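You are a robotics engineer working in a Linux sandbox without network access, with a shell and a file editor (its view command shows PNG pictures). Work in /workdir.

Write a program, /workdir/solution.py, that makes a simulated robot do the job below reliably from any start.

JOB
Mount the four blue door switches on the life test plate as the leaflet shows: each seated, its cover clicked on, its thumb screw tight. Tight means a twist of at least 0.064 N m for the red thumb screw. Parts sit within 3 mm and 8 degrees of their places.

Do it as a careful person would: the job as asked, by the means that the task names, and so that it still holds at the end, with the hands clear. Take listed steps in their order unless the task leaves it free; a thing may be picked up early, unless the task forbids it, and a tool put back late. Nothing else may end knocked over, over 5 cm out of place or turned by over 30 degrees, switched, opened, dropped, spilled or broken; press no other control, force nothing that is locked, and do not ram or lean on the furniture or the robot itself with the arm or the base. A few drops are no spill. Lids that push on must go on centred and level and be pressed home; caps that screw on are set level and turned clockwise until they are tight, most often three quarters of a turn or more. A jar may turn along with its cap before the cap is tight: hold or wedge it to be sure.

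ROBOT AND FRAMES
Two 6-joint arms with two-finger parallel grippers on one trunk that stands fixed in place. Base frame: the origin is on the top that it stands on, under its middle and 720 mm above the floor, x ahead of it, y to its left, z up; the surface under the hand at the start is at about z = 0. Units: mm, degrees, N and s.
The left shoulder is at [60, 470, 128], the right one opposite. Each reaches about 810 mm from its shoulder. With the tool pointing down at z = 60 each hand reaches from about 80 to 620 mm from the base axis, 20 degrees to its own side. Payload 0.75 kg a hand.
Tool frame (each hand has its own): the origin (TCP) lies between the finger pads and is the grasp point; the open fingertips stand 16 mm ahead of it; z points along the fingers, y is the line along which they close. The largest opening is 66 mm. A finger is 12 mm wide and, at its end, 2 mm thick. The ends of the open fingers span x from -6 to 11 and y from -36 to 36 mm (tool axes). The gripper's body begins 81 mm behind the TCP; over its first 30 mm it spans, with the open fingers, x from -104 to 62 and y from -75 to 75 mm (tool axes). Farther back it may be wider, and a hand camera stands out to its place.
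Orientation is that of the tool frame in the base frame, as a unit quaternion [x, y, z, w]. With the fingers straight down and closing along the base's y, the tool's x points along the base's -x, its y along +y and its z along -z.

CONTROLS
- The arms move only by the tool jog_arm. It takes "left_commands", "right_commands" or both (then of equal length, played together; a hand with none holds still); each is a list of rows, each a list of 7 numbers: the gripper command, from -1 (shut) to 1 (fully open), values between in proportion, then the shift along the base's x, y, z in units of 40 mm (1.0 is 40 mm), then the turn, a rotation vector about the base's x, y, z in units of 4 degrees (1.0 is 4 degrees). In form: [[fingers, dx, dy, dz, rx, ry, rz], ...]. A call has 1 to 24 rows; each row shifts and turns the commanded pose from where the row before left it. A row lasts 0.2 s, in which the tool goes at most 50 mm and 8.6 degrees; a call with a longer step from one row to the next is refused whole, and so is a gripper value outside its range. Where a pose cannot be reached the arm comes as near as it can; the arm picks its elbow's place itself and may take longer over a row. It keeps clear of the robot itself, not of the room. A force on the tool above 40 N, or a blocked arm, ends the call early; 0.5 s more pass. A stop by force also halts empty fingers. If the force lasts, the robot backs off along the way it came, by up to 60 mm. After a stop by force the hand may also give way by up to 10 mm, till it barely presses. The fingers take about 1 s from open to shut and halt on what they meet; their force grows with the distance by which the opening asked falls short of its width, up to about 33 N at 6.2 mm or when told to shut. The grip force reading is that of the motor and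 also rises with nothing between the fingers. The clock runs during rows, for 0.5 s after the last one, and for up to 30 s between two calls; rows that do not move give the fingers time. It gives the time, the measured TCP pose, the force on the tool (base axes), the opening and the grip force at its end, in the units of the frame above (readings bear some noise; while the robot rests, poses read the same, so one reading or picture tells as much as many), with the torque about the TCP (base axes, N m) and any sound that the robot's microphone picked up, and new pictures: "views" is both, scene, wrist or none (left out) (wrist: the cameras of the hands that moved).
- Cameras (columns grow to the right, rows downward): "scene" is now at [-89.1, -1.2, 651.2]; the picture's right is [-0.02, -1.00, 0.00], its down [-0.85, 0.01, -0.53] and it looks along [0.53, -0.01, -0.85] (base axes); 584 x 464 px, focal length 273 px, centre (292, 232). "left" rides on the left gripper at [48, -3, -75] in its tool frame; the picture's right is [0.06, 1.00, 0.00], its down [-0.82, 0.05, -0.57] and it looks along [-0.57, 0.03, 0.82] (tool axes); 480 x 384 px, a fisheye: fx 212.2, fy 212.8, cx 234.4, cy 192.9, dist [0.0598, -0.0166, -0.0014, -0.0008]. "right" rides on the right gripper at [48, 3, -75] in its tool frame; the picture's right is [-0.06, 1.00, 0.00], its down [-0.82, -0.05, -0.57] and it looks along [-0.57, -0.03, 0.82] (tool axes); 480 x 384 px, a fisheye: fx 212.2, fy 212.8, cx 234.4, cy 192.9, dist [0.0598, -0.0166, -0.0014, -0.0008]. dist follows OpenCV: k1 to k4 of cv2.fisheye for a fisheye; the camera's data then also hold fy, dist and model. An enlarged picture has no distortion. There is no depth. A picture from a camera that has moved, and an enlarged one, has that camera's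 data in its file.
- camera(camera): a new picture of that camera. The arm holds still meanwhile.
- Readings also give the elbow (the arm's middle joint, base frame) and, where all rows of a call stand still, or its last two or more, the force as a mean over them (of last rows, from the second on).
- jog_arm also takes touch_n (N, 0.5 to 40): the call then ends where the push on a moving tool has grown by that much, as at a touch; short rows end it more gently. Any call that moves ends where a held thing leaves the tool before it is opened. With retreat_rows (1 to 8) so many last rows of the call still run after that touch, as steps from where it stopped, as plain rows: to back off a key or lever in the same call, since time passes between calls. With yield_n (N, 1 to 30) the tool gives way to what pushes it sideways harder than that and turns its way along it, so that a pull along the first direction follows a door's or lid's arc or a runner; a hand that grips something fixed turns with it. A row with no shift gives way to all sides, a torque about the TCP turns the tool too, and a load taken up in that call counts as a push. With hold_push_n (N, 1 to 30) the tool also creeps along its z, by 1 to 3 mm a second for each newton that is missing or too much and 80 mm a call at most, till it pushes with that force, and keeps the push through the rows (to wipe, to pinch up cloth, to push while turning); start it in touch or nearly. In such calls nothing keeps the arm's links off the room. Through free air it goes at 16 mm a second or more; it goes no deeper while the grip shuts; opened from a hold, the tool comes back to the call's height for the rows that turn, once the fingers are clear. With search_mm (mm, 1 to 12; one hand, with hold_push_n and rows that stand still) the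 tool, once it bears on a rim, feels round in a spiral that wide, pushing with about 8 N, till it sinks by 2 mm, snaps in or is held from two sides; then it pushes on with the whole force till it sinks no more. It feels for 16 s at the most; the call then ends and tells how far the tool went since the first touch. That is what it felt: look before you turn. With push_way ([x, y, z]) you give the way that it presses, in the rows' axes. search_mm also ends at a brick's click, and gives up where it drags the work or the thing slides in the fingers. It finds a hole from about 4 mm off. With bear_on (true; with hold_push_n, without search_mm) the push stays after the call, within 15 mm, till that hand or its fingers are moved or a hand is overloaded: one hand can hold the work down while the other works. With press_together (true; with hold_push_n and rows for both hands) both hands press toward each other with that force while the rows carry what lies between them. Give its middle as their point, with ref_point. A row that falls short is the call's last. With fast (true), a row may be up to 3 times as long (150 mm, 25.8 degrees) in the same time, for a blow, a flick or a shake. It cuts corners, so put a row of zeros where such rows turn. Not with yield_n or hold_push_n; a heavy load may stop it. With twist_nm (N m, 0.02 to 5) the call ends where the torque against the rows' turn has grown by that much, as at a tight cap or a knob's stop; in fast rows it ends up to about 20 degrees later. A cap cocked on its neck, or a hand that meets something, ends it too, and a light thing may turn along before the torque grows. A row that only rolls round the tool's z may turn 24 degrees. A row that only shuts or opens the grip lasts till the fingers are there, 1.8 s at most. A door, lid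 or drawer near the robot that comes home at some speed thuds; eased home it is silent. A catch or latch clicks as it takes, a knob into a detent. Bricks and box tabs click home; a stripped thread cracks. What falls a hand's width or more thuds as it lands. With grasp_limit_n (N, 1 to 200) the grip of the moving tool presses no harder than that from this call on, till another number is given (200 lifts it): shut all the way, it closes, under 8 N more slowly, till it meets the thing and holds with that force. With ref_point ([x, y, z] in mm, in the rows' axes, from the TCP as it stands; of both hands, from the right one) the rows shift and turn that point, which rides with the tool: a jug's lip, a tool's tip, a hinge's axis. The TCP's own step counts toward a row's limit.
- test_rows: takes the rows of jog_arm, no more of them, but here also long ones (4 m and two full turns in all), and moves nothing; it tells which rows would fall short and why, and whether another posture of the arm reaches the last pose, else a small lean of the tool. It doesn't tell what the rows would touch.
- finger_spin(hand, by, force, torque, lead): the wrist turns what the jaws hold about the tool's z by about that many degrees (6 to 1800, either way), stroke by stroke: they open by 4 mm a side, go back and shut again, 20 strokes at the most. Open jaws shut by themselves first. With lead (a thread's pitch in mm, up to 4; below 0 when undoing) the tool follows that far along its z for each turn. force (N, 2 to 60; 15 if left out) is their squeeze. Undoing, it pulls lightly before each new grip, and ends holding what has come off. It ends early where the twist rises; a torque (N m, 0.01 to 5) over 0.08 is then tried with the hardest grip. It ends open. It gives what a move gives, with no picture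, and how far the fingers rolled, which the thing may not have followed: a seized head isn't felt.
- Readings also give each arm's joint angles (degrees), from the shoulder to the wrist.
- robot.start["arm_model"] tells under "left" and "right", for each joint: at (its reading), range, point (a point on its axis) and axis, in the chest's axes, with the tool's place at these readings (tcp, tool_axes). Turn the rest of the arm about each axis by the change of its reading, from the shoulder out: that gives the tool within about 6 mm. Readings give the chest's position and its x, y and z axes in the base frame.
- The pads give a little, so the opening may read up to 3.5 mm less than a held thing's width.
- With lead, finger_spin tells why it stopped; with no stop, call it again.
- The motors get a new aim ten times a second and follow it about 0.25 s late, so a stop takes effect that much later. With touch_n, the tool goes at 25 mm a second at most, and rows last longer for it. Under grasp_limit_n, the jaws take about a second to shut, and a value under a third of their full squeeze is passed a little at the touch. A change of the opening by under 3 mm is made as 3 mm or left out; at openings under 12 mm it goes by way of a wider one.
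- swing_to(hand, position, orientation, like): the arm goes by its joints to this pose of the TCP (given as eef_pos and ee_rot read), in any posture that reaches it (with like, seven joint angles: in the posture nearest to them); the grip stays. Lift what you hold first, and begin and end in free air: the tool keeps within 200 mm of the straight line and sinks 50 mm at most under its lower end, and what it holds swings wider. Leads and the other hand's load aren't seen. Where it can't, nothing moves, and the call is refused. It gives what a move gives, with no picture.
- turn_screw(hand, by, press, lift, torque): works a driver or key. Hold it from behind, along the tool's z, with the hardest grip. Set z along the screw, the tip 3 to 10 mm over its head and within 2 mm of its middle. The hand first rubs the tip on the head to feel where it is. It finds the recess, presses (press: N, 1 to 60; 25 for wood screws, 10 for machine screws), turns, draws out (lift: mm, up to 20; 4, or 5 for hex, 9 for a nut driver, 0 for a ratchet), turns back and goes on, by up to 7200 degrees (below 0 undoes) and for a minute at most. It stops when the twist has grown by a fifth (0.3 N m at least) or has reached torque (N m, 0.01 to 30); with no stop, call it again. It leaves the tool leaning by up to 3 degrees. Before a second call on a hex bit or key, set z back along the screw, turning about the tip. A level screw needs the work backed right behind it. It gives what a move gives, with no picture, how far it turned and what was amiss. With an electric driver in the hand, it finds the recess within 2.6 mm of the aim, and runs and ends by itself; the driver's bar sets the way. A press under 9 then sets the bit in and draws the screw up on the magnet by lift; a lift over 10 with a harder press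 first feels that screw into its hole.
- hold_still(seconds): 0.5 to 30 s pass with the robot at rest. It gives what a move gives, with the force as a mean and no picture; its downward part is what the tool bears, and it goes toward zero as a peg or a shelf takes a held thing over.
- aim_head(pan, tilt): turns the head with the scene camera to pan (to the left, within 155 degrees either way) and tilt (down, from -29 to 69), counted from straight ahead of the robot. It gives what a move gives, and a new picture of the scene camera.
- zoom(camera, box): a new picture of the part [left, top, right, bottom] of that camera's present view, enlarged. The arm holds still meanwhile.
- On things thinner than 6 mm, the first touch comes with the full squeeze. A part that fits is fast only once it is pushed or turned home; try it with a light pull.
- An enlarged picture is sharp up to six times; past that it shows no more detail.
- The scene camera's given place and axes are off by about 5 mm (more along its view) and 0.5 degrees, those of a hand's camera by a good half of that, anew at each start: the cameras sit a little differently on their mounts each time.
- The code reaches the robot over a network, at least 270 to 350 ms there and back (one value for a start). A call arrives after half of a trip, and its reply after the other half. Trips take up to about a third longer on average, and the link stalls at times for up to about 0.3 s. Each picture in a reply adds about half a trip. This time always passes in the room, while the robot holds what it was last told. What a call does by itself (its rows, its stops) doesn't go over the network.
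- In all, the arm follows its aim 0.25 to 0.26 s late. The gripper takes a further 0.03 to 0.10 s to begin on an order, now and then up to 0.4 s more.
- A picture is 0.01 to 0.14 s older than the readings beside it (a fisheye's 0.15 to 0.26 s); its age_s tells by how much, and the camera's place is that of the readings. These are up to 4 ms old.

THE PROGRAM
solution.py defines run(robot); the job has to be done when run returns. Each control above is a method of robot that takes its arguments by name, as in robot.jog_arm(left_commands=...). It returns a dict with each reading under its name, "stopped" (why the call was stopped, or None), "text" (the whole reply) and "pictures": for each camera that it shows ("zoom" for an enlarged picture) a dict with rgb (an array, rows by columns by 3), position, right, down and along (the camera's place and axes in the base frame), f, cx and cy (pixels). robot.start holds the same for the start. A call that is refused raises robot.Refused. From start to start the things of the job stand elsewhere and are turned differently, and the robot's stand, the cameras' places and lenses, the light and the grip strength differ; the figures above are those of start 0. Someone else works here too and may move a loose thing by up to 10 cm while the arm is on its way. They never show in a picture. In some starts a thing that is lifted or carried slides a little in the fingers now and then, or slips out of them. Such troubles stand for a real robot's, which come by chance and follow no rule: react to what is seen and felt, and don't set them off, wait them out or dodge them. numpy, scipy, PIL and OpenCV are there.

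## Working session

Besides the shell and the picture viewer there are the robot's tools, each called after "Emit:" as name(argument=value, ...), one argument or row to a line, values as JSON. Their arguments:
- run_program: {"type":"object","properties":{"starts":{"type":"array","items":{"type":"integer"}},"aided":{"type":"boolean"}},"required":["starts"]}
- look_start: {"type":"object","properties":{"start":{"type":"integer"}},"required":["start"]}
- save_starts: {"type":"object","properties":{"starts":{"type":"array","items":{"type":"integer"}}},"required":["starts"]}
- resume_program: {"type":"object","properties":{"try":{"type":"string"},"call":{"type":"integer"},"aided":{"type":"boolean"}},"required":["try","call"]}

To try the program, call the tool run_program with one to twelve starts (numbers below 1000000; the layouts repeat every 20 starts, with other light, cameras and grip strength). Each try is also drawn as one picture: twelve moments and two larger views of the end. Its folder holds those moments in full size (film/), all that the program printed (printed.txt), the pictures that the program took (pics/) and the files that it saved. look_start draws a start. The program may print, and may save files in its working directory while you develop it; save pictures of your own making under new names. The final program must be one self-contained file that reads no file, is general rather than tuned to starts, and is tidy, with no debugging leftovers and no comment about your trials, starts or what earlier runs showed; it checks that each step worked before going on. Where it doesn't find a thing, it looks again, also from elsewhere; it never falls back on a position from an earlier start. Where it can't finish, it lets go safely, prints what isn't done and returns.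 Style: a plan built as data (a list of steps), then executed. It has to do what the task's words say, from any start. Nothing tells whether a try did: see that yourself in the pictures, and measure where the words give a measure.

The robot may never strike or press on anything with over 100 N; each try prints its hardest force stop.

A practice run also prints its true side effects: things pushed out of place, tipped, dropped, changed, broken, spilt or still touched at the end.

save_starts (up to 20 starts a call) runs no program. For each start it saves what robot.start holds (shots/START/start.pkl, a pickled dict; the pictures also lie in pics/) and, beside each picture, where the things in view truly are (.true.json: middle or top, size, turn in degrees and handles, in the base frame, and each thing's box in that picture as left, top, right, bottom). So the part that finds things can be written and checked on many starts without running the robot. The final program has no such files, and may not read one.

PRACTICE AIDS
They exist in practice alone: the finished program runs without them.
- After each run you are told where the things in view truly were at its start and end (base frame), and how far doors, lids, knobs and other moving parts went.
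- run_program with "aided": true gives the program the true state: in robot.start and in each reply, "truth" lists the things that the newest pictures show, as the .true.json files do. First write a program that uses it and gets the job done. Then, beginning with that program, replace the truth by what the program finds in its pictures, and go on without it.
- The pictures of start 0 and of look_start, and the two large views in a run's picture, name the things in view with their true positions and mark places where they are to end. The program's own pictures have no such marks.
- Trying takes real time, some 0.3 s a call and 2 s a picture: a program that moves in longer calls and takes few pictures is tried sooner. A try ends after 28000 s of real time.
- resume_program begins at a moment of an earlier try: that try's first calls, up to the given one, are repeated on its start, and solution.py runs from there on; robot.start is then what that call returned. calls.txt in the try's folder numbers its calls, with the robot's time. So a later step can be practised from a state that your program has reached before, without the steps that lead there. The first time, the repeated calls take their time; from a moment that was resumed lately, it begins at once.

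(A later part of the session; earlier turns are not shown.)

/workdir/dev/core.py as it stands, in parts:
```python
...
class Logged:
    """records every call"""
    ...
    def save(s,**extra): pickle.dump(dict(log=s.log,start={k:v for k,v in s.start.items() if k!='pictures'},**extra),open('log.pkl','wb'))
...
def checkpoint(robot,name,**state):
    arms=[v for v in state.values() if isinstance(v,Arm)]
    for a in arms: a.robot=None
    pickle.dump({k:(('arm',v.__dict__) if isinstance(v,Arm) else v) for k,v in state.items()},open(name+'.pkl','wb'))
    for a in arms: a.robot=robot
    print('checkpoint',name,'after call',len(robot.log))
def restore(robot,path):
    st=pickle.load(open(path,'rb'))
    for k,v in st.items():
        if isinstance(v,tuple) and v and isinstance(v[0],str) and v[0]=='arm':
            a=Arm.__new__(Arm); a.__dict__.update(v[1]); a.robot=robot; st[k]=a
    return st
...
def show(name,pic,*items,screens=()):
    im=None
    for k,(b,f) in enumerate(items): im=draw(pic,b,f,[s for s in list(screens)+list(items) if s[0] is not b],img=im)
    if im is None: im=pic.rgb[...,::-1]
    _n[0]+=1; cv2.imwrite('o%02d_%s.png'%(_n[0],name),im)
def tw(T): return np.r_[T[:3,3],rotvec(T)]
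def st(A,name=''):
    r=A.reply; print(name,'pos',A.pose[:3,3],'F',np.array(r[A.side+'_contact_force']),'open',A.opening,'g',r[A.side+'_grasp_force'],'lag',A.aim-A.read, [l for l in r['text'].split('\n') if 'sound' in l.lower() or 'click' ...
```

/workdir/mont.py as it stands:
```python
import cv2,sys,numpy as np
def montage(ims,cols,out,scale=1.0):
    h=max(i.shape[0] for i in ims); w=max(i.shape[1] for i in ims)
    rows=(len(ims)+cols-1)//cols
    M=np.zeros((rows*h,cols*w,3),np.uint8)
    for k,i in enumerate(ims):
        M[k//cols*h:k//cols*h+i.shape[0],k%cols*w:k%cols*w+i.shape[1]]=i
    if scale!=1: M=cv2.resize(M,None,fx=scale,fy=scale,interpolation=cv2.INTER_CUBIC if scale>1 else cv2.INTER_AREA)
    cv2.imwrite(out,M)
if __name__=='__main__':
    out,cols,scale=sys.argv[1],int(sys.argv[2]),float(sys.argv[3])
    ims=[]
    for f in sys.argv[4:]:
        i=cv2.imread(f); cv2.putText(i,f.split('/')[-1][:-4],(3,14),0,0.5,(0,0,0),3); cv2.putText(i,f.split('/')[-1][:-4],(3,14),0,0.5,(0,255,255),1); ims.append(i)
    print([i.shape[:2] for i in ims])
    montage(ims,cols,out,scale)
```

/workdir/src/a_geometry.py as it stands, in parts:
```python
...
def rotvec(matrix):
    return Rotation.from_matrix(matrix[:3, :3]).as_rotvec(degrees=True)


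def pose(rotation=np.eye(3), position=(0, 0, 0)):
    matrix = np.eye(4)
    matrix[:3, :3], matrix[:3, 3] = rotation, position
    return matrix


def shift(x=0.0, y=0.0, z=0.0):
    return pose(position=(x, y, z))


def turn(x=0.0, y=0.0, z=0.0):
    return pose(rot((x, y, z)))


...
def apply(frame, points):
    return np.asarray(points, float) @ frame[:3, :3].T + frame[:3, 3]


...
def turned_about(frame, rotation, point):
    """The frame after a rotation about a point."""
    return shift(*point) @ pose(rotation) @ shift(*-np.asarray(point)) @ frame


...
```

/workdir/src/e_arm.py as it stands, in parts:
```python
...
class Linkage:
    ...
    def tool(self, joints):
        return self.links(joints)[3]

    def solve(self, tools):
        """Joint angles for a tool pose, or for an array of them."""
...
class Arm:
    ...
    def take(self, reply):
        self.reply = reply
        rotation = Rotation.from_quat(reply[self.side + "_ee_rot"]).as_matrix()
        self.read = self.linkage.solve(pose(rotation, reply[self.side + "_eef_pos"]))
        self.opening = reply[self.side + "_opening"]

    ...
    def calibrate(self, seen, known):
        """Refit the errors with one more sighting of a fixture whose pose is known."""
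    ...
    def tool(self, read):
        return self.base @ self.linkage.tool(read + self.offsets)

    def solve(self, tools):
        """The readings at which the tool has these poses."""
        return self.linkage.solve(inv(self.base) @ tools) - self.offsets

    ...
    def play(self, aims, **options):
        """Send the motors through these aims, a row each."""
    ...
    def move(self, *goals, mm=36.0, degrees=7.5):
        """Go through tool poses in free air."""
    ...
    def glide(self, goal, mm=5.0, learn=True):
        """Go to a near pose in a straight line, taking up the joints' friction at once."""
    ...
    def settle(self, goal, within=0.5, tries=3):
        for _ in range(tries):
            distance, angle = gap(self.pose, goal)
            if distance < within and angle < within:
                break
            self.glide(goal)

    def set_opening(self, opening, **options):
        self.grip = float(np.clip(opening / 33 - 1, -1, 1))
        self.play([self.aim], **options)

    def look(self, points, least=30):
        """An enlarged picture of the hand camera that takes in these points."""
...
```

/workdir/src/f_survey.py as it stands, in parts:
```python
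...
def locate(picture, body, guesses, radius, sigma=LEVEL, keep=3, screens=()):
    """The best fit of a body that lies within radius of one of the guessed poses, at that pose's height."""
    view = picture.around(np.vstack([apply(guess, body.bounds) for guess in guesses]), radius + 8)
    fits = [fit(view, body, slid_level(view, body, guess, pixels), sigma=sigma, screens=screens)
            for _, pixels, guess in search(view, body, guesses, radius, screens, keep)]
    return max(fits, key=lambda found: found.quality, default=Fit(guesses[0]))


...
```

Emit:
run_program(
  starts=[0],
)

```text
start 0: the program ran to its end; ended at 89 s after 41 calls; force stops 0; side effects: none; picture: runs/014_start0/film.png
truly, at the start (base frame, mm): blue door switch middle [144.0, 188.0, 8.0], turned -172.0 degrees; blue door switch middle [338.0, 334.0, 14.0], turned 157.0 degrees; blue door switch middle [440.0, 180.0, 8.0], turned -134.0 degrees; blue door switch middle [181.0, 288.0, 8.0], turned 122.0 degrees; grey switch cover middle [349.0, -103.0, 8.0], turned -22.0 degrees; red thumb screw middle [464.0, -62.0, 10.0], turned 23.0 degrees; grey switch cover middle [199.0, -109.0, 8.0], turned 41.0 degrees; red thumb screw middle [313.0, -226.0, 10.0], turned -30.0 degrees; grey switch cover middle [422.0, -143.0, 8.0], turned -11.0 degrees; red thumb screw middle [141.0, 76.0, 10.0], turned -107.0 degrees; grey switch cover middle [276.0, -162.0, 8.0], turned -32.0 degrees; red thumb screw middle [209.0, 10.0, 10.0], turned 51.0 degrees; black rubber boot middle [388.0, -570.0, 11.0], turned -90.0 degrees; leaflet middle [587.0, -470.0, 133.0], turned -90.0 degrees; coil spring middle [373.0, -319.0, 23.0], turned -90.0 degrees; brown switch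 housing middle [290.0, -568.0, 18.0], turned -78.0 degrees
truly, at the end (base frame, mm): blue door switch middle [144.0, 188.0, 8.0], turned -172.0 degrees; blue door switch middle [338.0, 334.0, 14.0], turned 157.0 degrees; blue door switch middle [440.0, 180.0, 8.0], turned -134.0 degrees; blue door switch middle [181.0, 288.0, 8.0], turned 122.0 degrees; grey switch cover middle [349.0, -103.0, 8.0], turned -22.0 degrees; red thumb screw middle [464.0, -62.0, 10.0], turned 23.0 degrees; grey switch cover middle [199.0, -109.0, 8.0], turned 41.0 degrees; red thumb screw middle [313.0, -226.0, 10.0], turned -30.0 degrees; grey switch cover middle [422.0, -143.0, 8.0], turned -11.0 degrees; red thumb screw middle [141.0, 76.0, 10.0], turned -107.0 degrees; grey switch cover middle [276.0, -162.0, 8.0], turned -32.0 degrees; red thumb screw middle [209.0, 10.0, 10.0], turned 51.0 degrees; switch carrier middle [343.0, 250.0, 8.0], turned -90.0 degrees; switch plunger middle [182.0, 286.0, 32.0], slid to 0.0 (shut 0.0, open 8.0); switch plunger middle [147.0, 188.0, 32.0], slid to 0.0 (shut 0.0, open 8.0); switch plunger middle [442.0, 181.0, 32.0], slid to 0.0 (shut 0.0, open 8.0)
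truly, parts that move: switch plunger slides from 0 (shut) to 8 (open) mm: 0 at the start, 0 to 0 on the way, 0 at the end; boot tip slides from 0 (shut) to 4 (open) mm: 0 at the start, 0 to 0 on the way, 0 at the end
plate [304.43  50.79   2.62  -0.26  -0.69   0.46]
mount 0.7243025345885039 [ 1.56  1.07 -2.07 -0.01  0.2   0.06]
[56.17 21.55 82.98 -0.   75.47 56.17]
plate 0.68 [-3.68  7.12 -1.66  1.86  0.27 -1.67]
[-0.34 -0.11 -0.11  0.76 -1.25  1.03 -0.34  0.38 -0.82 -0.17 -0.08  0.09  0.    0.    0.01  0.03 -0.02 -0.01]
[ 61.87  63.56  11.42  -4.34 126.43 -11.14]
plate 0.74 [-0.99  2.43  0.11  0.07 -0.03 -0.21]
[-0.33 -0.29  0.67  0.48 -2.05  1.   -1.25 -1.23  1.74 -0.16  0.26  0.26 -0.19  0.16 -0.1   0.04 -0.05 -0.01]
[ 67.2   28.29  73.96 -15.21  80.15 137.88]
plate 0.71 [-0.24  0.66  0.1   0.01  0.2   0.08]
[-0.26 -0.26  0.67  0.36 -2.09  1.06 -1.19 -1.24  1.91 -0.16  0.3   0.24  0.03  0.26 -0.13  0.12 -0.04 -0.02]
[  59.06   11.61   99.69   -4.66   56.68 -121.35]
plate 0.75 [-0.47 -0.38 -0.22  0.02 -0.14  0.02]
[-0.17 -0.26  0.77  0.41 -2.23  1.32 -0.27 -0.42  2.48 -0.1   0.34  0.09  0.26  0.17 -0.16  0.13 -0.07 -0.02]
mount 0.6961898815739264 [ 1.25  2.15 -1.69  0.13  0.22  0.17]
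[60.51 34.57 61.42 -0.   84.01 60.51]
plate 0.73 [-2.17 -5.69 -5.13 -2.35 -2.59  3.17]
[-1.31 -0.12 -0.1   3.12 -0.47  1.41  1.28 -0.6   0.34  0.17  0.2  -0.1  -0.01 -0.   -0.   -0.03  0.03  0.02]
[ 64.01  64.04  11.41  -6.47 125.09 -10.18]
plate 0.77 [ 0.78 -0.27 -0.38  0.1  -0.43  0.3 ]
[-1.39 -0.15 -0.14  2.79 -0.16  1.09 -0.19  1.56  0.26  0.28  0.47 -0.41 -0.15  0.09 -0.01 -0.25 -0.02  0.02]
[ 63.16  24.28  79.82  -5.51  66.59 -78.9 ]
plate 0.76 [ 0.96  0.11 -0.06 -0.07 -0.66 -0.08]
[-1.09 -0.12 -0.09  2.79 -0.14  1.75  1.62  0.18  0.84  0.28  0.67 -0.05 -0.09  0.11 -0.03 -0.34 -0.24  0.03]
[54.17 29.81 71.58 11.57 75.77 98.05]
plate 0.78 [-0.31 -0.11 -0.45  0.01 -0.08 -0.02]
[-1.14 -0.08 -0.14  2.97 -0.11  1.73  1.99 -0.14  0.74  0.2   0.53  0.   -0.13  0.21 -0.07 -0.32 -0.24  0.02]
checkpoint cal after call 41
```

```bash
cd /workdir; tail -3 runs/014_start0/calls.txt; cp solution.py dev/exp_cal.py; cat > dev/exp.py <<'EOF'
from core import *
def rest(A):
    return A.solve(shift(250,A.linkage.shoulder[1],220)@DOWN)
def park(A):
    q=rest(A); mid=q.copy(); mid[0]=A.read[0]
    A.move(A.tool(mid),A.tool(q))
def sight(A,F,pts=None,screens=(),cal=True):
    P=A.look(apply(A.pose,box(-30,70,-60,60,50,50)) if pts is None else pts,least=60)
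    sc=[A.fingers,*screens]
    f=fit(P,PLATE,F,spread=3,screens=sc,sigma=(5,5,5,1,1,1))
    print('plate',round(f.quality,2),tw(inv(F)@f.frame)); show('plate',P,(PLATE,f.frame),screens=sc)
    if f.quality>.4 and cal: A.calibrate(f.frame,F)
    return f,P
def see(A,body,guess,radius=10,yaws=(0,),name='see',sigma=(10,10,3,3,3,10),screens=()):
    P=A.look(apply(guess,body.bounds)+0,least=55)
    sc=[A.fingers,*screens]
    f=locate(P,body,[turned_about(guess,rot((0,0,a)),apply(guess,body.middle)) for a in yaws],radius,sigma=sigma,screens=sc)
    print(name,round(f.quality,2),tw(inv(guess)@f.frame)); show(name,P,(body,f.frame),screens=sc)
    return f.frame
def inhand(A,body,guess,name='hand',sigma=(2,2,2,4,4,4)):
    P=A.look(apply(guess,body.bounds)+0,least=55)
    sc=[A.fingers]
    f=fit(P,body,guess,spread=3,sigma=sigma,screens=sc)
    print(name,round(f.quality,2),tw(inv(guess)@f.frame)); show(name,P,(body,f.frame),A.fingers)
    return inv(A.pose)@f.frame
def err(A,goal,name=''):
    print(name,'err',A.pose[:3,3]-goal[:3,3],rotvec(A.pose@inv(goal)),'F',np.array(A.reply[A.side+'_contact_force']))
def up(T,z): return shift(z=z)@T
def main(go):
    def run(robot):
        robot=Logged(robot); out={}
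        try: go(robot,out)
        finally: robot.save(**out)
    return run
EOF
cat > solution.py <<'EOF'
import sys; sys.path.insert(0,'/workdir/dev')
from exp import *
def go(robot,out):
    s=restore(robot,'/workdir/runs/014_start0/cal.pkl'); L,R,F=s['L'],s['R'],s['F']
    A=L
    S=shift(341,334,0)@turn(z=157)@shift(x=-14)
    grasp=shift(6,0,34)@turn(z=180)@DOWN@shift(x=-2.5)
    print(A.solve(S@grasp))
    A.grip=36/33-1
    A.move(up(S@grasp,100),up(S@grasp,45)); A.play([A.aim])
    S=see(A,SWITCH,S,yaws=(-6,0,6))
    G=S@grasp
    for z in (25,12,0):
        A.glide(up(G,z)); err(A,up(G,z),z)
    A.settle(G); err(A,G,'settled')
    S2=see(A,SWITCH,S,radius=3)
    A.set_opening(0); st(A,'shut'); print(A.reply['text'])
    H0=inhand(A,SWITCH,S2)
    A.glide(up(G,30)); err(A,up(G,30)); st(A)
    H=inhand(A,SWITCH,A.pose@H0)
    seat=F@shift(0,78,13)
    T=seat@inv(H)
    print(A.solve(T))
    A.move(up(G,80),up(T,80),up(T,35)); A.play([A.aim])
    f,P=sight(A,F,screens=[(SWITCH,A.pose@H)])
    H=inhand(A,SWITCH,A.pose@H); T=seat@inv(H)
    checkpoint(robot,'over',L=L,R=R,F=F,H=H)
    for z in (26,19,14,9,5,2,0,-2,-4):
        A.glide(up(T,z),learn=z>14); err(A,up(T,z),z)
        if z in (19,9,-4): inhand(A,SWITCH,A.pose@H)
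    st(A)
    A.set_opening(32); st(A,'open')
    A.glide(up(T,40))
    see(A,SWITCH,seat,radius=3,screens=[(PLATE,F)])
    checkpoint(robot,'seated',L=L,R=R,F=F)
run=main(go)
EOF
```

```text
39 81.2 s jog_arm
40 81.5 s zoom
41 88.3 s jog_arm
```

Emit:
resume_program(
  try="014_start0",
  call=41,
)

```text
start 0: the program ran to its end; ended at 139 s after 34 calls; force stops 0; side effects: none; picture: runs/015_start0/film.png
truly, at the start (base frame, mm): blue door switch middle [144.0, 188.0, 8.0], turned -172.0 degrees; blue door switch middle [338.0, 334.0, 14.0], turned 157.0 degrees; blue door switch middle [440.0, 180.0, 8.0], turned -134.0 degrees; blue door switch middle [181.0, 288.0, 8.0], turned 122.0 degrees; grey switch cover middle [349.0, -103.0, 8.0], turned -22.0 degrees; red thumb screw middle [464.0, -62.0, 10.0], turned 23.0 degrees; grey switch cover middle [199.0, -109.0, 8.0], turned 41.0 degrees; red thumb screw middle [313.0, -226.0, 10.0], turned -30.0 degrees; grey switch cover middle [422.0, -143.0, 8.0], turned -11.0 degrees; red thumb screw middle [141.0, 76.0, 10.0], turned -107.0 degrees; grey switch cover middle [276.0, -162.0, 8.0], turned -32.0 degrees; red thumb screw middle [209.0, 10.0, 10.0], turned 51.0 degrees; black rubber boot middle [388.0, -570.0, 11.0], turned -90.0 degrees; leaflet middle [587.0, -470.0, 133.0], turned -90.0 degrees; coil spring middle [373.0, -319.0, 23.0], turned -90.0 degrees; brown switch housing middle [290.0, -568.0, 18.0], turned -78.0 degrees
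truly, at the end (base frame, mm): blue door switch middle [144.0, 188.0, 8.0], turned -172.0 degrees; blue door switch middle [311.0, 128.0, 36.0], turned 0.0 degrees; blue door switch middle [440.0, 180.0, 8.0], turned -134.0 degrees; blue door switch middle [181.0, 288.0, 8.0], turned 122.0 degrees; grey switch cover middle [349.0, -103.0, 8.0], turned -22.0 degrees; red thumb screw middle [464.0, -62.0, 10.0], turned 23.0 degrees; grey switch cover middle [199.0, -109.0, 8.0], turned 41.0 degrees; red thumb screw middle [313.0, -226.0, 10.0], turned -30.0 degrees; grey switch cover middle [422.0, -143.0, 8.0], turned -11.0 degrees; red thumb screw middle [141.0, 76.0, 10.0], turned -107.0 degrees; grey switch cover middle [276.0, -162.0, 8.0], turned -32.0 degrees; red thumb screw middle [209.0, 10.0, 10.0], turned 51.0 degrees; switch plunger middle [292.0, 128.0, 51.0], slid to 0.0 (shut 0.0, open 8.0); switch carrier middle [343.0, 250.0, 8.0], turned -90.0 degrees; switch plunger middle [442.0, 181.0, 32.0], slid to 0.0 (shut 0.0, open 8.0); screw holder middle [418.0, 50.0, 8.0], turned -90.0 degrees
truly, parts that move: switch plunger slides from 0 (shut) to 8 (open) mm: 0 at the start, 0 to 0 on the way, 0 at the end; boot tip slides from 0 (shut) to 4 (open) mm: 0 at the start, 0 to 0 on the way, 0 at the end
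9 0.47] F [0.1 0.6 1.1]
see 0.67 [ 0.28 -0.66  0.82 -0.15 -0.03  0.77]
shut pos [349.76 330.38  30.28] F [0.3 0.8 4.3] open 14.9 g 32.9 lag [ 0.45  0.76 -0.57 -0.36  0.25  0.6 ] 
clock: 104.5
left_eef_pos: [347.7, 332.1, 30.5]
left_ee_rot: [0.21, 0.978, 0.007, -0.018]
left_contact_force: [0.3, 0.8, 4.3]
left_mean force: [0.38, 0.22, 2.38]
left_moment: [0.0, -0.01, -0.02]
left_opening: 14.9
left_grasp_force: 32.9
left_joint angles: [25.7, 6.7, 0.0, 122.4, -0.3, 53.2, 1.6]
left_elbow: [145.1, 429.1, 418.9]
right_eef_pos: [247.3, -473.6, 226.4]
right_ee_rot: [-0.025, 0.999, -0.026, 0.02]
right_contact_force: [-1.4, 0.2, -0.7]
right_mean force: [-0.66, 0.28, -0.05]
right_moment: [0.04, 0.03, 0.03]
right_opening: 66.0
right_grasp_force: 0.1
right_joint angles: [2.1, -34.4, 0.0, 121.2, -3.0, 90.9, -0.9]
right_elbow: [-60.0, -474.0, 409.2]
left joints allow a turn about the tool's z of: [170.0, -170.0]
chest position: [-0.0, -0.0, 127.9]
chest axes: [[1.0, 0.0, 0.0], [0.0, 1.0, 0.0], [0.0, 0.0, 1.0]]
head pan, tilt: [-0.1, 62.1]
hand 0.58 [-0.43  0.42 -0.35  0.06  0.07  0.02]
 err [ 2.74 -0.42  3.77] [ 0.16 -0.32 -0.02] F [ 0.3 -0.3 -1.3]
 pos [353.63 329.93  65.92] F [ 0.3 -0.3 -1.3] open 14.9 g 33.7 lag [ 0.45 -0.26 -1.39 -0.51  0.55  0.29] 
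hand 0.55 [-0.95 -0.08 -0.46  0.16  0.37  0.42]
[  54.43   20.28   98.41   -1.46   62.69 -126.78]
plate 0.73 [ 0.11 -0.32  0.41 -0.26  0.12  0.01]
hand 0.56 [ 0.41 -0.24  1.12 -0.58  1.34 -0.02]
checkpoint over after call 19
26 err [-0.08  1.21 -2.49] [ 0.97  0.75 -0.01] F [ 1.1 -2.9 -0.6]
19 err [0.28 0.03 0.81] [0.27 0.19 0.1 ] F [ 1.6 -1.7 -0.4]
hand 0.56 [-0.21  0.39 -0.64 -0.19 -0.65  0.07]
14 err [-0.89  0.07 -0.82] [0.04 0.19 0.11] F [1.5 0.3 2.4]
9 err [-0.43 -0.21 -0.77] [-0.18  0.08 -0.  ] F [ 0.4 -1.2  0.6]
hand 0.56 [-0.11  0.25  0.21 -0.37 -0.41 -0.09]
5 err [ 0.45 -1.    0.93] [-0.07 -0.03 -0.12] F [-2.6  3.7  1.5]
2 err [ 0.44 -0.89  3.88] [-0.41 -0.26 -0.12] F [-0.9  0.5 12.5]
0 err [ 0.44 -0.89  5.79] [-0.53 -0.37 -0.12] F [-1.9  2.1 15.3]
-2 err [ 0.43 -0.99  7.71] [-0.65 -0.49 -0.13] F [-2.6  3.7 17.2]
-4 err [ 0.44 -0.98  9.72] [-0.76 -0.49  0.1 ] F [-2.9  3.8 18.6]
hand 0.56 [-0.03  0.39  0.22  0.16 -0.61  0.16]
 pos [307.92 128.25  49.61] F [-2.9  3.8 18.6] open 14.9 g 32.8 lag [ 0.11  0.88  1.23 -0.43 -2.47  0.51] 
open pos [307.96 133.46  44.78] F [-2.6  8.3 15.8] open 30.4 g 0.1 lag [ 0.54  0.37  1.   -0.49 -3.05  0.73] 
see 0.49 [-6.21 -1.65 -1.4  -1.65 -1.36  0.89]
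checkpoint seated after call 34
```

```bash
cd /workdir; head -12 runs/015_start0/printed.txt; python3 mont.py pics/m.png 4 0.75 runs/015_start0/o*.png
```

```text
[ 25.97   5.83 122.62  -0.71  53.     1.59]
see 0.78 [ 0.26 -0.45 -1.88  0.09 -0.49 -0.03]
25 err [-0.19 -1.81  0.37] [-0.77  0.11  0.35] F [-0.1 -0.4  0.3]
12 err [ 1.21  0.58 -0.16] [-0.02 -0.17 -0.13] F [ 1.  -0.6  0.7]
0 err [-0.89  0.35  0.42] [-0.24  0.34  0.14] F [0.1 0.1 0.5]
settled err [-1.04  0.72 -1.78] [0.11 0.39 0.47] F [0.1 0.6 1.1]
see 0.67 [ 0.28 -0.66  0.82 -0.15 -0.03  0.77]
shut pos [349.76 330.38  30.28] F [0.3 0.8 4.3] open 14.9 g 32.9 lag [ 0.45  0.76 -0.57 -0.36  0.25  0.6 ] 
clock: 104.5
left_eef_pos: [347.7, 332.1, 30.5]
left_ee_rot: [0.21, 0.978, 0.007, -0.018]
left_contact_force: [0.3, 0.8, 4.3]
[(480, 480), (480, 480), (480, 480), (480, 480), (480, 480), (480, 480), (480, 480), (480, 480), (480, 480), (480, 480)]
```

View /workdir/pics/m.png

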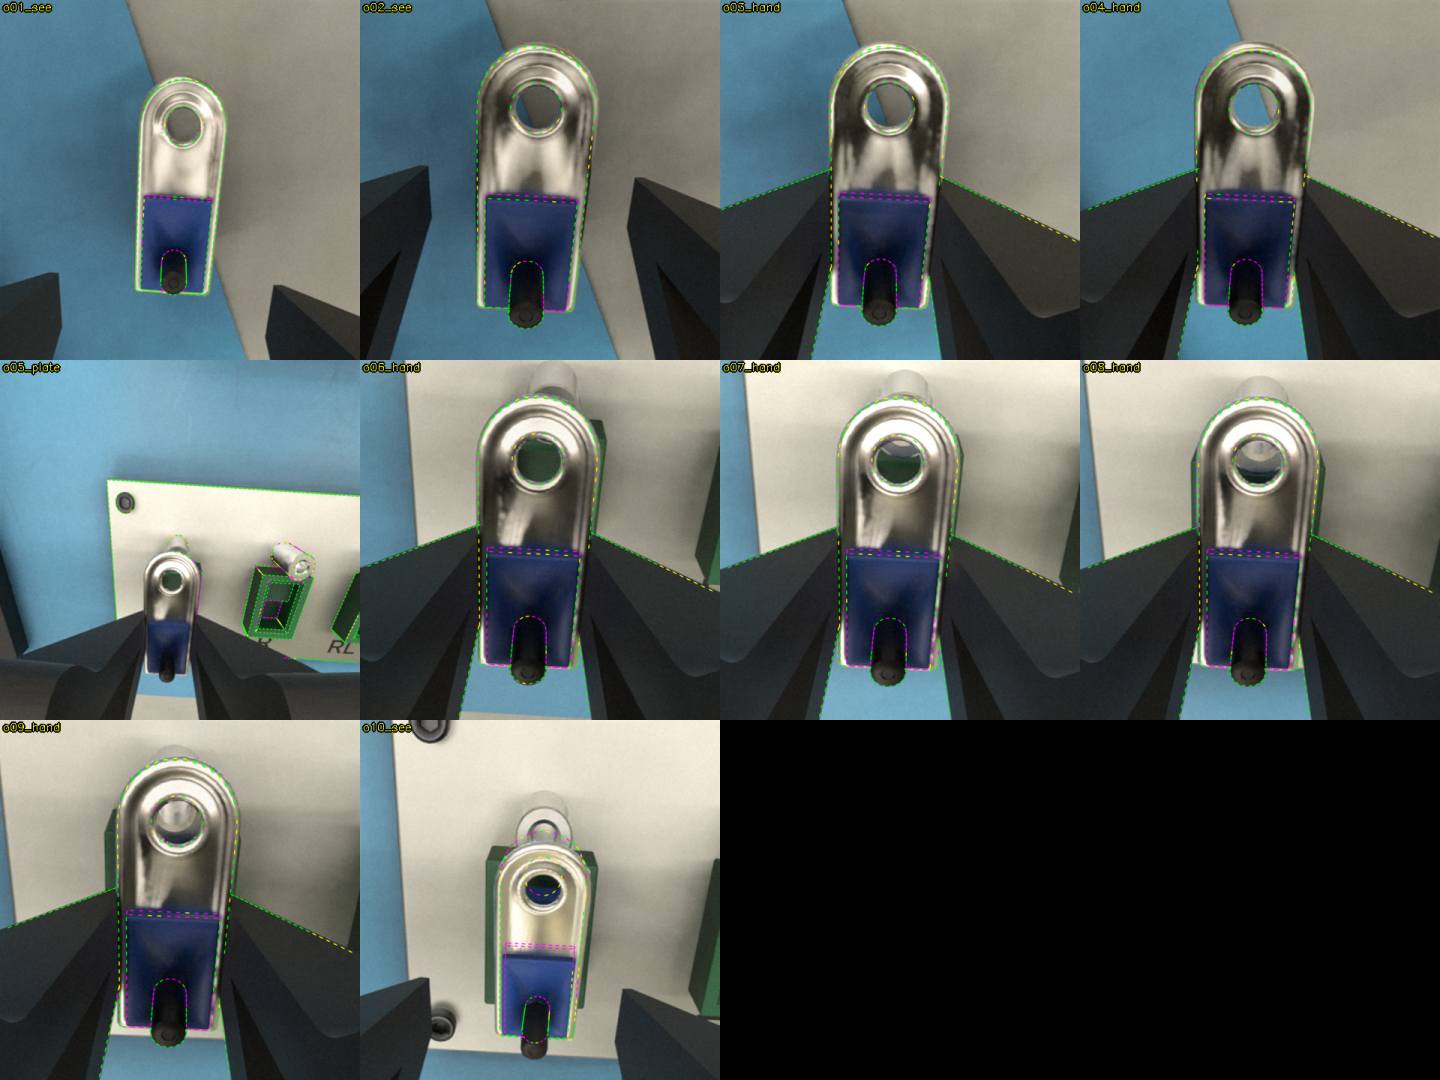

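```bash
cd /workdir; cp solution.py dev/exp_switch.py; cat > solution.py <<'EOF'
import sys; sys.path.insert(0,'/workdir/dev')
from exp import *
def go(robot,out):
    s=restore(robot,'/workdir/runs/014_start0/cal.pkl'); L,R,F=s['L'],s['R'],s['F']
    A=L; D=out['D']=[]
    A.move(shift(300,100,130)@DOWN)
    def step(d,n=1,tag=0):
        a0=A.aim.copy(); A.play([a0+d*(k+1)/n for k in range(n)]); D.append((tag,A.aim.copy(),A.read.copy()))
    one=np.ones(6)
    step(-2*one,3); step(2*one,3)
    for k in range(8): step(.06*one,1,1)
    for k in range(22): step(-.08*one,1,2)
    for k in range(22): step(.08*one,1,3)
    for d,n in ((.3,1),(.3,1),(.6,1),(.6,3),(1.2,1),(1.2,4),(-2,1),(-.3,1),(-.3,1),(-1.2,1),(-1.2,6),(-2,1),(-2,2),(3,1),(3,6)): step(d*one,n,4)
    robot.hold_still(seconds=10); step(0*one,1,5)
    for t,a,r in D: print(t,a-D[0][1],r-D[0][2],a-r)
run=main(go)
EOF
```

```text
(no output)
```

Emit:
resume_program(
  try="014_start0",
  call=41,
)

```text
start 0: the program crashed; ended at 167 s after 69 calls; force stops 0; side effects: none; picture: runs/016_start0/film.png
truly, at the start (base frame, mm): blue door switch middle [144.0, 188.0, 8.0], turned -172.0 degrees; blue door switch middle [338.0, 334.0, 14.0], turned 157.0 degrees; blue door switch middle [440.0, 180.0, 8.0], turned -134.0 degrees; blue door switch middle [181.0, 288.0, 8.0], turned 122.0 degrees; grey switch cover middle [349.0, -103.0, 8.0], turned -22.0 degrees; red thumb screw middle [464.0, -62.0, 10.0], turned 23.0 degrees; grey switch cover middle [199.0, -109.0, 8.0], turned 41.0 degrees; red thumb screw middle [313.0, -226.0, 10.0], turned -30.0 degrees; grey switch cover middle [422.0, -143.0, 8.0], turned -11.0 degrees; red thumb screw middle [141.0, 76.0, 10.0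], turned -107.0 degrees; grey switch cover middle [276.0, -162.0, 8.0], turned -32.0 degrees; red thumb screw middle [209.0, 10.0, 10.0], turned 51.0 degrees; black rubber boot middle [388.0, -570.0, 11.0], turned -90.0 degrees; leaflet middle [587.0, -470.0, 133.0], turned -90.0 degrees; coil spring middle [373.0, -319.0, 23.0], turned -90.0 degrees; brown switch housing middle [290.0, -568.0, 18.0], turned -78.0 degrees
truly, at the end (base frame, mm): blue door switch middle [144.0, 188.0, 8.0], turned -172.0 degrees; blue door switch middle [338.0, 334.0, 14.0], turned 157.0 degrees; blue door switch middle [440.0, 180.0, 8.0], turned -134.0 degrees; blue door switch middle [181.0, 288.0, 8.0], turned 122.0 degrees; grey switch cover middle [349.0, -103.0, 8.0], turned -22.0 degrees; red thumb screw middle [464.0, -62.0, 10.0], turned 23.0 degrees; grey switch cover middle [199.0, -109.0, 8.0], turned 41.0 degrees; red thumb screw middle [313.0, -226.0, 10.0], turned -30.0 degrees; grey switch cover middle [422.0, -143.0, 8.0], turned -11.0 degrees; red thumb screw middle [141.0, 76.0, 10.0], turned -107.0 degrees; grey switch cover middle [276.0, -162.0, 8.0], turned -32.0 degrees; red thumb screw middle [209.0, 10.0, 10.0], turned 51.0 degrees; screw holder middle [418.0, 50.0, 8.0], turned -90.0 degrees; switch plunger middle [442.0, 181.0, 32.0], slid to 0.0 (shut 0.0, open 8.0); switch carrier middle [343.0, 250.0, 8.0], turned -90.0 degrees; brown switch housing middle [290.0, -568.0, 18.0], turned -78.0 degrees
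truly, parts that move: switch plunger slides from 0 (shut) to 8 (open) mm: 0 at the start, 0 to 0 on the way, 0 at the end
Traceback (most recent call last):
  File "/workdir/dev/exp.py", line 32, in run
    try: go(robot,out)
         ~~^^^^^^^^^^^
  File "solution.py", line 14, in go
    for d,n in ((.3,1),(.3,1),(.6,1),(.6,3),(1.2,1),(1.2,4),(-2,1),(-.3,1),(-.3,1),(-1.2,1),(-1.2,6),(-2,1),(-2,2),(3,1),(3,6)): step(d*one,n,4)
                                                                                                                                 ~~~~^^^^^^^^^^^
  File "solution.py", line 8, in step
    a0=A.aim.copy(); A.play([a0+d*(k+1)/n for k in range(n)]); D.append((tag,A.aim.copy(),A.read.copy()))
                     ~~~~~~^^^^^^^^^^^^^^^^^^^^^^^^^^^^^^^^^^
  File "/workdir/src/e_arm.py", line 135, in play
    self.take(self.robot.jog_arm(**{self.side + "_commands": self.rows(batch)}, **options))
              ~~~~~~~~~~~~~~~~~~^^^^^^^^^^^^^^^^^^^^^^^^^^^^^^^^^^^^^^^^^^^^^^^^^^^^^^^^^^
  File "/workdir/dev/core.py", line 10, in call
    r=getattr(s._r,name)(**kw); s.log.append(dict(call=name,kw=kw,tag=s.tag,r={k:v for k,v in r.items() if k!='pictures'},pic={k:{a:b for a,b in v.items() if a!='rgb'} for k,v in r.get('pictures',{}).items()})); return r
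Refused: row 1 steps farther than a row can; nothing moved
```

```bash
cd /workdir; python3 - <<'EOF'
import pickle,numpy as np,glob
np.set_printoptions(precision=2,suppress=True,linewidth=200)
D=pickle.load(open(sorted(glob.glob('runs/016*/log.pkl'))[0],'rb'))['D']
p=D[0]
for t,a,r in D:
    print(t,'%.2f'%(a-p[1])[0],'moved',r-p[2],'lag',a-r); p=(t,a,r)
EOF
```

```text
0 0.00 moved [0. 0. 0. 0. 0. 0.] lag [-0.71 -1.16 -1.09  0.42  0.2  -0.66]
0 2.00 moved [1.29 0.46 1.17 1.69 1.89 1.53] lag [ 0.    0.38 -0.26  0.74  0.31 -0.19]
1 0.06 moved [ 0.01  0.02  0.31  0.13 -0.1  -0.01] lag [ 0.05  0.42 -0.51  0.67  0.47 -0.12]
1 0.06 moved [ 0.13  0.04  0.19  0.04 -0.07  0.13] lag [-0.02  0.44 -0.65  0.69  0.6  -0.19]
1 0.06 moved [ 0.03  0.34 -0.08  0.17  0.12 -0.  ] lag [ 0.01  0.16 -0.5   0.58  0.54 -0.12]
1 0.06 moved [ 0.   -0.01  0.08 -0.   -0.07  0.  ] lag [ 0.07  0.24 -0.52  0.64  0.67 -0.07]
1 0.06 moved [-0.02  0.03 -0.02  0.13  0.21 -0.05] lag [ 0.15  0.27 -0.45  0.57  0.51  0.04]
1 0.06 moved [0.17 0.01 0.04 0.1  0.01 0.15] lag [ 0.04  0.32 -0.43  0.53  0.56 -0.05]
1 0.06 moved [0.12 0.29 0.14 0.02 0.39 0.11] lag [-0.02  0.08 -0.51  0.57  0.23 -0.1 ]
1 0.06 moved [ 0.04 -0.01  0.04 -0.03 -0.2   0.05] lag [ 0.    0.15 -0.49  0.66  0.49 -0.09]
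2 -0.08 moved [ 0.01 -0.    0.04  0.   -0.04  0.01] lag [-0.09  0.07 -0.61  0.58  0.45 -0.18]
2 -0.08 moved [-0.01  0.04 -0.05  0.03  0.17 -0.02] lag [-0.15 -0.05 -0.64  0.47  0.19 -0.24]
2 -0.08 moved [ 0.01 -0.05  0.08 -0.2  -0.15 -0.06] lag [-0.24 -0.07 -0.8   0.59  0.26 -0.25]
2 -0.08 moved [ 0.02  0.03 -0.03 -0.   -0.41  0.14] lag [-0.34 -0.18 -0.85  0.51  0.59 -0.47]
2 -0.08 moved [ 0.   -0.   -0.01  0.    0.02 -0.  ] lag [-0.42 -0.25 -0.92  0.43  0.49 -0.55]
2 -0.08 moved [-0.01  0.05 -0.08 -0.    0.03 -0.01] lag [-0.5  -0.38 -0.92  0.35  0.38 -0.63]
2 -0.08 moved [-0.01 -0.05  0.01 -0.3  -0.15 -0.07] lag [-0.56 -0.42 -1.01  0.57  0.46 -0.64]
2 -0.08 moved [-0.05  0.02 -0.06  0.    0.05  0.06] lag [-0.59 -0.51 -1.03  0.49  0.33 -0.78]
2 -0.08 moved [-0.08 -0.08  0.12 -0.01 -0.45 -0.19] lag [-0.59 -0.51 -1.23  0.42  0.7  -0.67]
2 -0.08 moved [-0.17  0.05 -0.09 -0.    0.04 -0.17] lag [-0.5  -0.64 -1.22  0.35  0.58 -0.58]
2 -0.08 moved [-0.02 -0.03 -0.07 -0.13 -0.12  0.12] lag [-0.56 -0.68 -1.23  0.4   0.62 -0.78]
2 -0.08 moved [-0.13 -0.05 -0.01 -0.    0.05 -0.14] lag [-0.5  -0.72 -1.3   0.32  0.49 -0.73]
2 -0.08 moved [-0.19  0.04 -0.16 -0.    0.12 -0.19] lag [-0.4  -0.84 -1.22  0.24  0.29 -0.62]
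2 -0.08 moved [-0.    0.06 -0.11 -0.46 -0.11 -0.25] lag [-0.48 -0.98 -1.19  0.62  0.32 -0.45]
2 -0.08 moved [-0.01 -0.18  0.05 -0.1  -0.35  0.01] lag [-0.54 -0.88 -1.32  0.64  0.59 -0.54]
2 -0.08 moved [-0.08 -0.08 -0.06  0.06  0.04 -0.09] lag [-0.55 -0.89 -1.34  0.5   0.48 -0.53]
2 -0.08 moved [-0.25 -0.1  -0.08 -0.   -0.24 -0.25] lag [-0.37 -0.86 -1.34  0.42  0.63 -0.36]
2 -0.08 moved [-0.03  0.04 -0.37  0.    0.33 -0.04] lag [-0.42 -0.98 -1.05  0.34  0.22 -0.39]
2 -0.08 moved [ 0.04 -0.23  0.11 -0.26 -0.74 -0.01] lag [-0.54 -0.83 -1.24  0.52  0.88 -0.46]
2 -0.08 moved [-0.07 -0.   -0.03  0.    0.03 -0.08] lag [-0.54 -0.9  -1.29  0.44  0.76 -0.46]
2 -0.08 moved [-0.07 -0.03 -0.13 -0.06  0.25 -0.07] lag [-0.55 -0.95 -1.24  0.42  0.43 -0.48]
2 -0.08 moved [-0.13 -0.05 -0.08 -0.29 -0.08 -0.19] lag [-0.5  -0.99 -1.25  0.63  0.43 -0.37]
3 0.08 moved [-0.01 -0.18  0.02  0.07 -0.35 -0.02] lag [-0.4  -0.73 -1.19  0.64  0.86 -0.26]
3 0.08 moved [-0.04  0.01 -0.05 -0.    0.46 -0.05] lag [-0.29 -0.65 -1.05  0.72  0.48 -0.14]
3 0.08 moved [ 0.01 -0.01  0.   -0.03 -0.15  0.02] lag [-0.22 -0.56 -0.98  0.84  0.71 -0.08]
3 0.08 moved [-0.   -0.04  0.04  0.36  0.11  0.04] lag [-0.14 -0.44 -0.93  0.56  0.68 -0.04]
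3 0.08 moved [ 0.02 -0.06  0.1  -0.03 -0.19  0.03] lag [-0.07 -0.29 -0.95  0.67  0.96  0.02]
3 0.08 moved [ 0.    0.13 -0.23 -0.    0.51 -0.01] lag [ 0.01 -0.35 -0.64  0.75  0.53  0.1 ]
3 0.08 moved [ 0.02  0.01 -0.01 -0.    0.    0.02] lag [ 0.07 -0.27 -0.56  0.83  0.61  0.17]
3 0.08 moved [ 0.09 -0.08  0.26  0.16 -0.2   0.06] lag [ 0.06 -0.11 -0.74  0.75  0.89  0.18]
3 0.08 moved [0.   0.03 0.07 0.32 0.26 0.05] lag [ 0.14 -0.05 -0.73  0.51  0.72  0.21]
3 0.08 moved [ 0.21  0.03  0.06 -0.1   0.27  0.22] lag [ 0.01  0.   -0.71  0.69  0.53  0.07]
3 0.08 moved [-0.    0.02  0.05  0.06 -0.16 -0.01] lag [ 0.09  0.06 -0.68  0.7   0.77  0.16]
3 0.08 moved [ 0.11 -0.03  0.07  0.1   0.44  0.09] lag [ 0.06  0.18 -0.67  0.69  0.41  0.16]
3 0.08 moved [ 0.24  0.1  -0.11  0.    0.02  0.24] lag [-0.1   0.16 -0.48  0.76  0.47 -0.  ]
3 0.08 moved [-0.09 -0.05  0.17  0.36 -0.03 -0.16] lag [ 0.07  0.29 -0.56  0.49  0.58  0.24]
3 0.08 moved [ 0.04  0.04  0.01 -0.06  0.04  0.06] lag [ 0.11  0.33 -0.5   0.63  0.62  0.26]
3 0.08 moved [ 0.06  0.11  0.08  0.19 -0.07  0.02] lag [ 0.13  0.29 -0.5   0.52  0.76  0.32]
3 0.08 moved [ 0.12  0.32 -0.07 -0.05  0.67  0.58] lag [ 0.1   0.05 -0.35  0.65  0.17 -0.18]
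3 0.08 moved [ 0.07  0.    0.03  0.   -0.04  0.07] lag [ 0.1   0.12 -0.3   0.73  0.28 -0.18]
3 0.08 moved [ 0.18 -0.03  0.41  0.14 -0.16  0.16] lag [-0.    0.23 -0.63  0.67  0.53 -0.26]
3 0.08 moved [ 0.02  0.01  0.    0.1   0.05 -0.  ] lag [ 0.06  0.3  -0.56  0.65  0.56 -0.18]
3 0.08 moved [ 0.04  0.16  0.03  0.2  -0.07  0.  ] lag [ 0.1   0.22 -0.51  0.53  0.71 -0.1 ]
3 0.08 moved [ 0.07 -0.01  0.49 -0.03 -0.23  0.08] lag [ 0.1   0.31 -0.92  0.64  1.01 -0.1 ]
4 0.30 moved [ 0.3   0.24 -0.07  0.39  0.74  0.22] lag [ 0.1   0.37 -0.55  0.55  0.57 -0.02]
4 0.30 moved [0.25 0.32 0.21 0.32 0.06 0.18] lag [ 0.15  0.34 -0.47  0.53  0.81  0.1 ]
4 0.60 moved [0.77 0.61 0.54 0.28 0.88 0.59] lag [-0.02  0.33 -0.41  0.85  0.53  0.1 ]
4 0.60 moved [0.7  0.58 0.55 0.68 0.56 0.78] lag [-0.12  0.36 -0.36  0.76  0.57 -0.08]
4 1.20 moved [0.92 0.9  1.48 1.41 0.97 1.04] lag [ 0.16  0.66 -0.64  0.55  0.8   0.08]
4 1.20 moved [1.28 1.49 1.06 1.05 1.25 1.12] lag [ 0.07  0.36 -0.51  0.7   0.75  0.16]
4 -2.00 moved [-1.37 -0.71 -1.04 -1.83 -1.68 -1.27] lag [-0.56 -0.93 -1.46  0.53  0.43 -0.57]
4 -0.30 moved [-0.18 -0.33 -0.33 -0.28 -0.29  0.01] lag [-0.67 -0.89 -1.44  0.51  0.42 -0.87]
4 -0.30 moved [-0.45 -0.48 -0.26 -0.21 -0.39 -0.4 ] lag [-0.52 -0.71 -1.47  0.42  0.51 -0.78]
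4 -1.20 moved [-1.1  -0.78 -1.36 -1.29 -0.93 -1.26] lag [-0.62 -1.13 -1.32  0.5   0.24 -0.72]
4 -1.20 moved [-1.12 -1.41 -1.03 -1.32 -1.45 -0.95] lag [-0.7  -0.92 -1.49  0.62  0.49 -0.96]
4 -2.00 moved [-2.42 -2.04 -2.16 -1.59 -1.53 -2.5 ] lag [-0.28 -0.88 -1.33  0.21  0.02 -0.47]
4 -2.00 moved [-1.99 -1.74 -2.09 -1.96 -2.31 -1.92] lag [-0.29 -1.14 -1.24  0.18  0.33 -0.55]
```

```bash
cd /workdir; cat > solution.py <<'EOF'
import sys; sys.path.insert(0,'/workdir/dev')
from exp import *
def go(robot,out):
    s=restore(robot,'/workdir/runs/014_start0/cal.pkl'); L,R,F=s['L'],s['R'],s['F']
    A=L; D=out['D']=[]
    A.move(shift(300,100,130)@DOWN)
    def step(row,n=1,tag=0,tail=0):
        r=robot.jog_arm(left_commands=[[1,*[v/40 for v in row[:3]],*[v/4 for v in row[3:]]]]*n+[[1,0,0,0,0,0,0]]*tail); A.take(r); D.append((tag,row,n,A.read.copy(),np.array(r['left_eef_pos']),np.array(r['left_joint angles'])))
    for k in range(6): step([0]*6,1,'zero')
    for k in range(8): step([.02*(-1)**k,0,0,0,0,0],1,'tiny')
    for k in range(6): step([0,0,0,0,0,.05*(-1)**k],1,'rot')
    for k in range(3): step([3,3,-3,0,0,0],1,'pre')
    for k in range(16): step([.5,.5,-.5,0,0,0],1,'half')
    for k in range(8): step([.5,.5,-.5,0,0,0],1,'halftail',4)
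    for k in range(8): step([.25,.25,-.25,0,0,0],8,'slow')
    for k in range(8): step([2,2,-2,0,0,0],1,'fast')
run=main(go)
EOF
```

```text
(no output)
```

Emit:
resume_program(
  try="014_start0",
  call=41,
)

```text
start 0: the program ran to its end; ended at 176 s after 64 calls; force stops 0; side effects: none; picture: runs/017_start0/film.png
truly, at the start (base frame, mm): blue door switch middle [144.0, 188.0, 8.0], turned -172.0 degrees; blue door switch middle [338.0, 334.0, 14.0], turned 157.0 degrees; blue door switch middle [440.0, 180.0, 8.0], turned -134.0 degrees; blue door switch middle [181.0, 288.0, 8.0], turned 122.0 degrees; grey switch cover middle [349.0, -103.0, 8.0], turned -22.0 degrees; red thumb screw middle [464.0, -62.0, 10.0], turned 23.0 degrees; grey switch cover middle [199.0, -109.0, 8.0], turned 41.0 degrees; red thumb screw middle [313.0, -226.0, 10.0], turned -30.0 degrees; grey switch cover middle [422.0, -143.0, 8.0], turned -11.0 degrees; red thumb screw middle [141.0, 76.0, 10.0], turned -107.0 degrees; grey switch cover middle [276.0, -162.0, 8.0], turned -32.0 degrees; red thumb screw middle [209.0, 10.0, 10.0], turned 51.0 degrees; black rubber boot middle [388.0, -570.0, 11.0], turned -90.0 degrees; leaflet middle [587.0, -470.0, 133.0], turned -90.0 degrees; coil spring middle [373.0, -319.0, 23.0], turned -90.0 degrees; brown switch housing middle [290.0, -568.0, 18.0], turned -78.0 degrees
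truly, at the end (base frame, mm): blue door switch middle [144.0, 188.0, 8.0], turned -172.0 degrees; blue door switch middle [338.0, 334.0, 14.0], turned 157.0 degrees; blue door switch middle [440.0, 180.0, 8.0], turned -134.0 degrees; blue door switch middle [181.0, 288.0, 8.0], turned 122.0 degrees; grey switch cover middle [349.0, -103.0, 8.0], turned -22.0 degrees; red thumb screw middle [464.0, -62.0, 10.0], turned 23.0 degrees; grey switch cover middle [199.0, -109.0, 8.0], turned 41.0 degrees; red thumb screw middle [313.0, -226.0, 10.0], turned -30.0 degrees; grey switch cover middle [422.0, -143.0, 8.0], turned -11.0 degrees; red thumb screw middle [141.0, 76.0, 10.0], turned -107.0 degrees; grey switch cover middle [276.0, -162.0, 8.0], turned -32.0 degrees; red thumb screw middle [209.0, 10.0, 10.0], turned 51.0 degrees; switch plunger middle [442.0, 181.0, 32.0], slid to 0.0 (shut 0.0, open 8.0); switch carrier middle [343.0, 250.0, 8.0], turned -90.0 degrees; screw holder middle [418.0, 50.0, 8.0], turned -90.0 degrees; switch plunger middle [147.0, 188.0, 32.0], slid to 0.0 (shut 0.0, open 8.0)
truly, parts that move: switch plunger slides from 0 (shut) to 8 (open) mm: 0 at the start, 0 to 0 on the way, 0 at the end
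```

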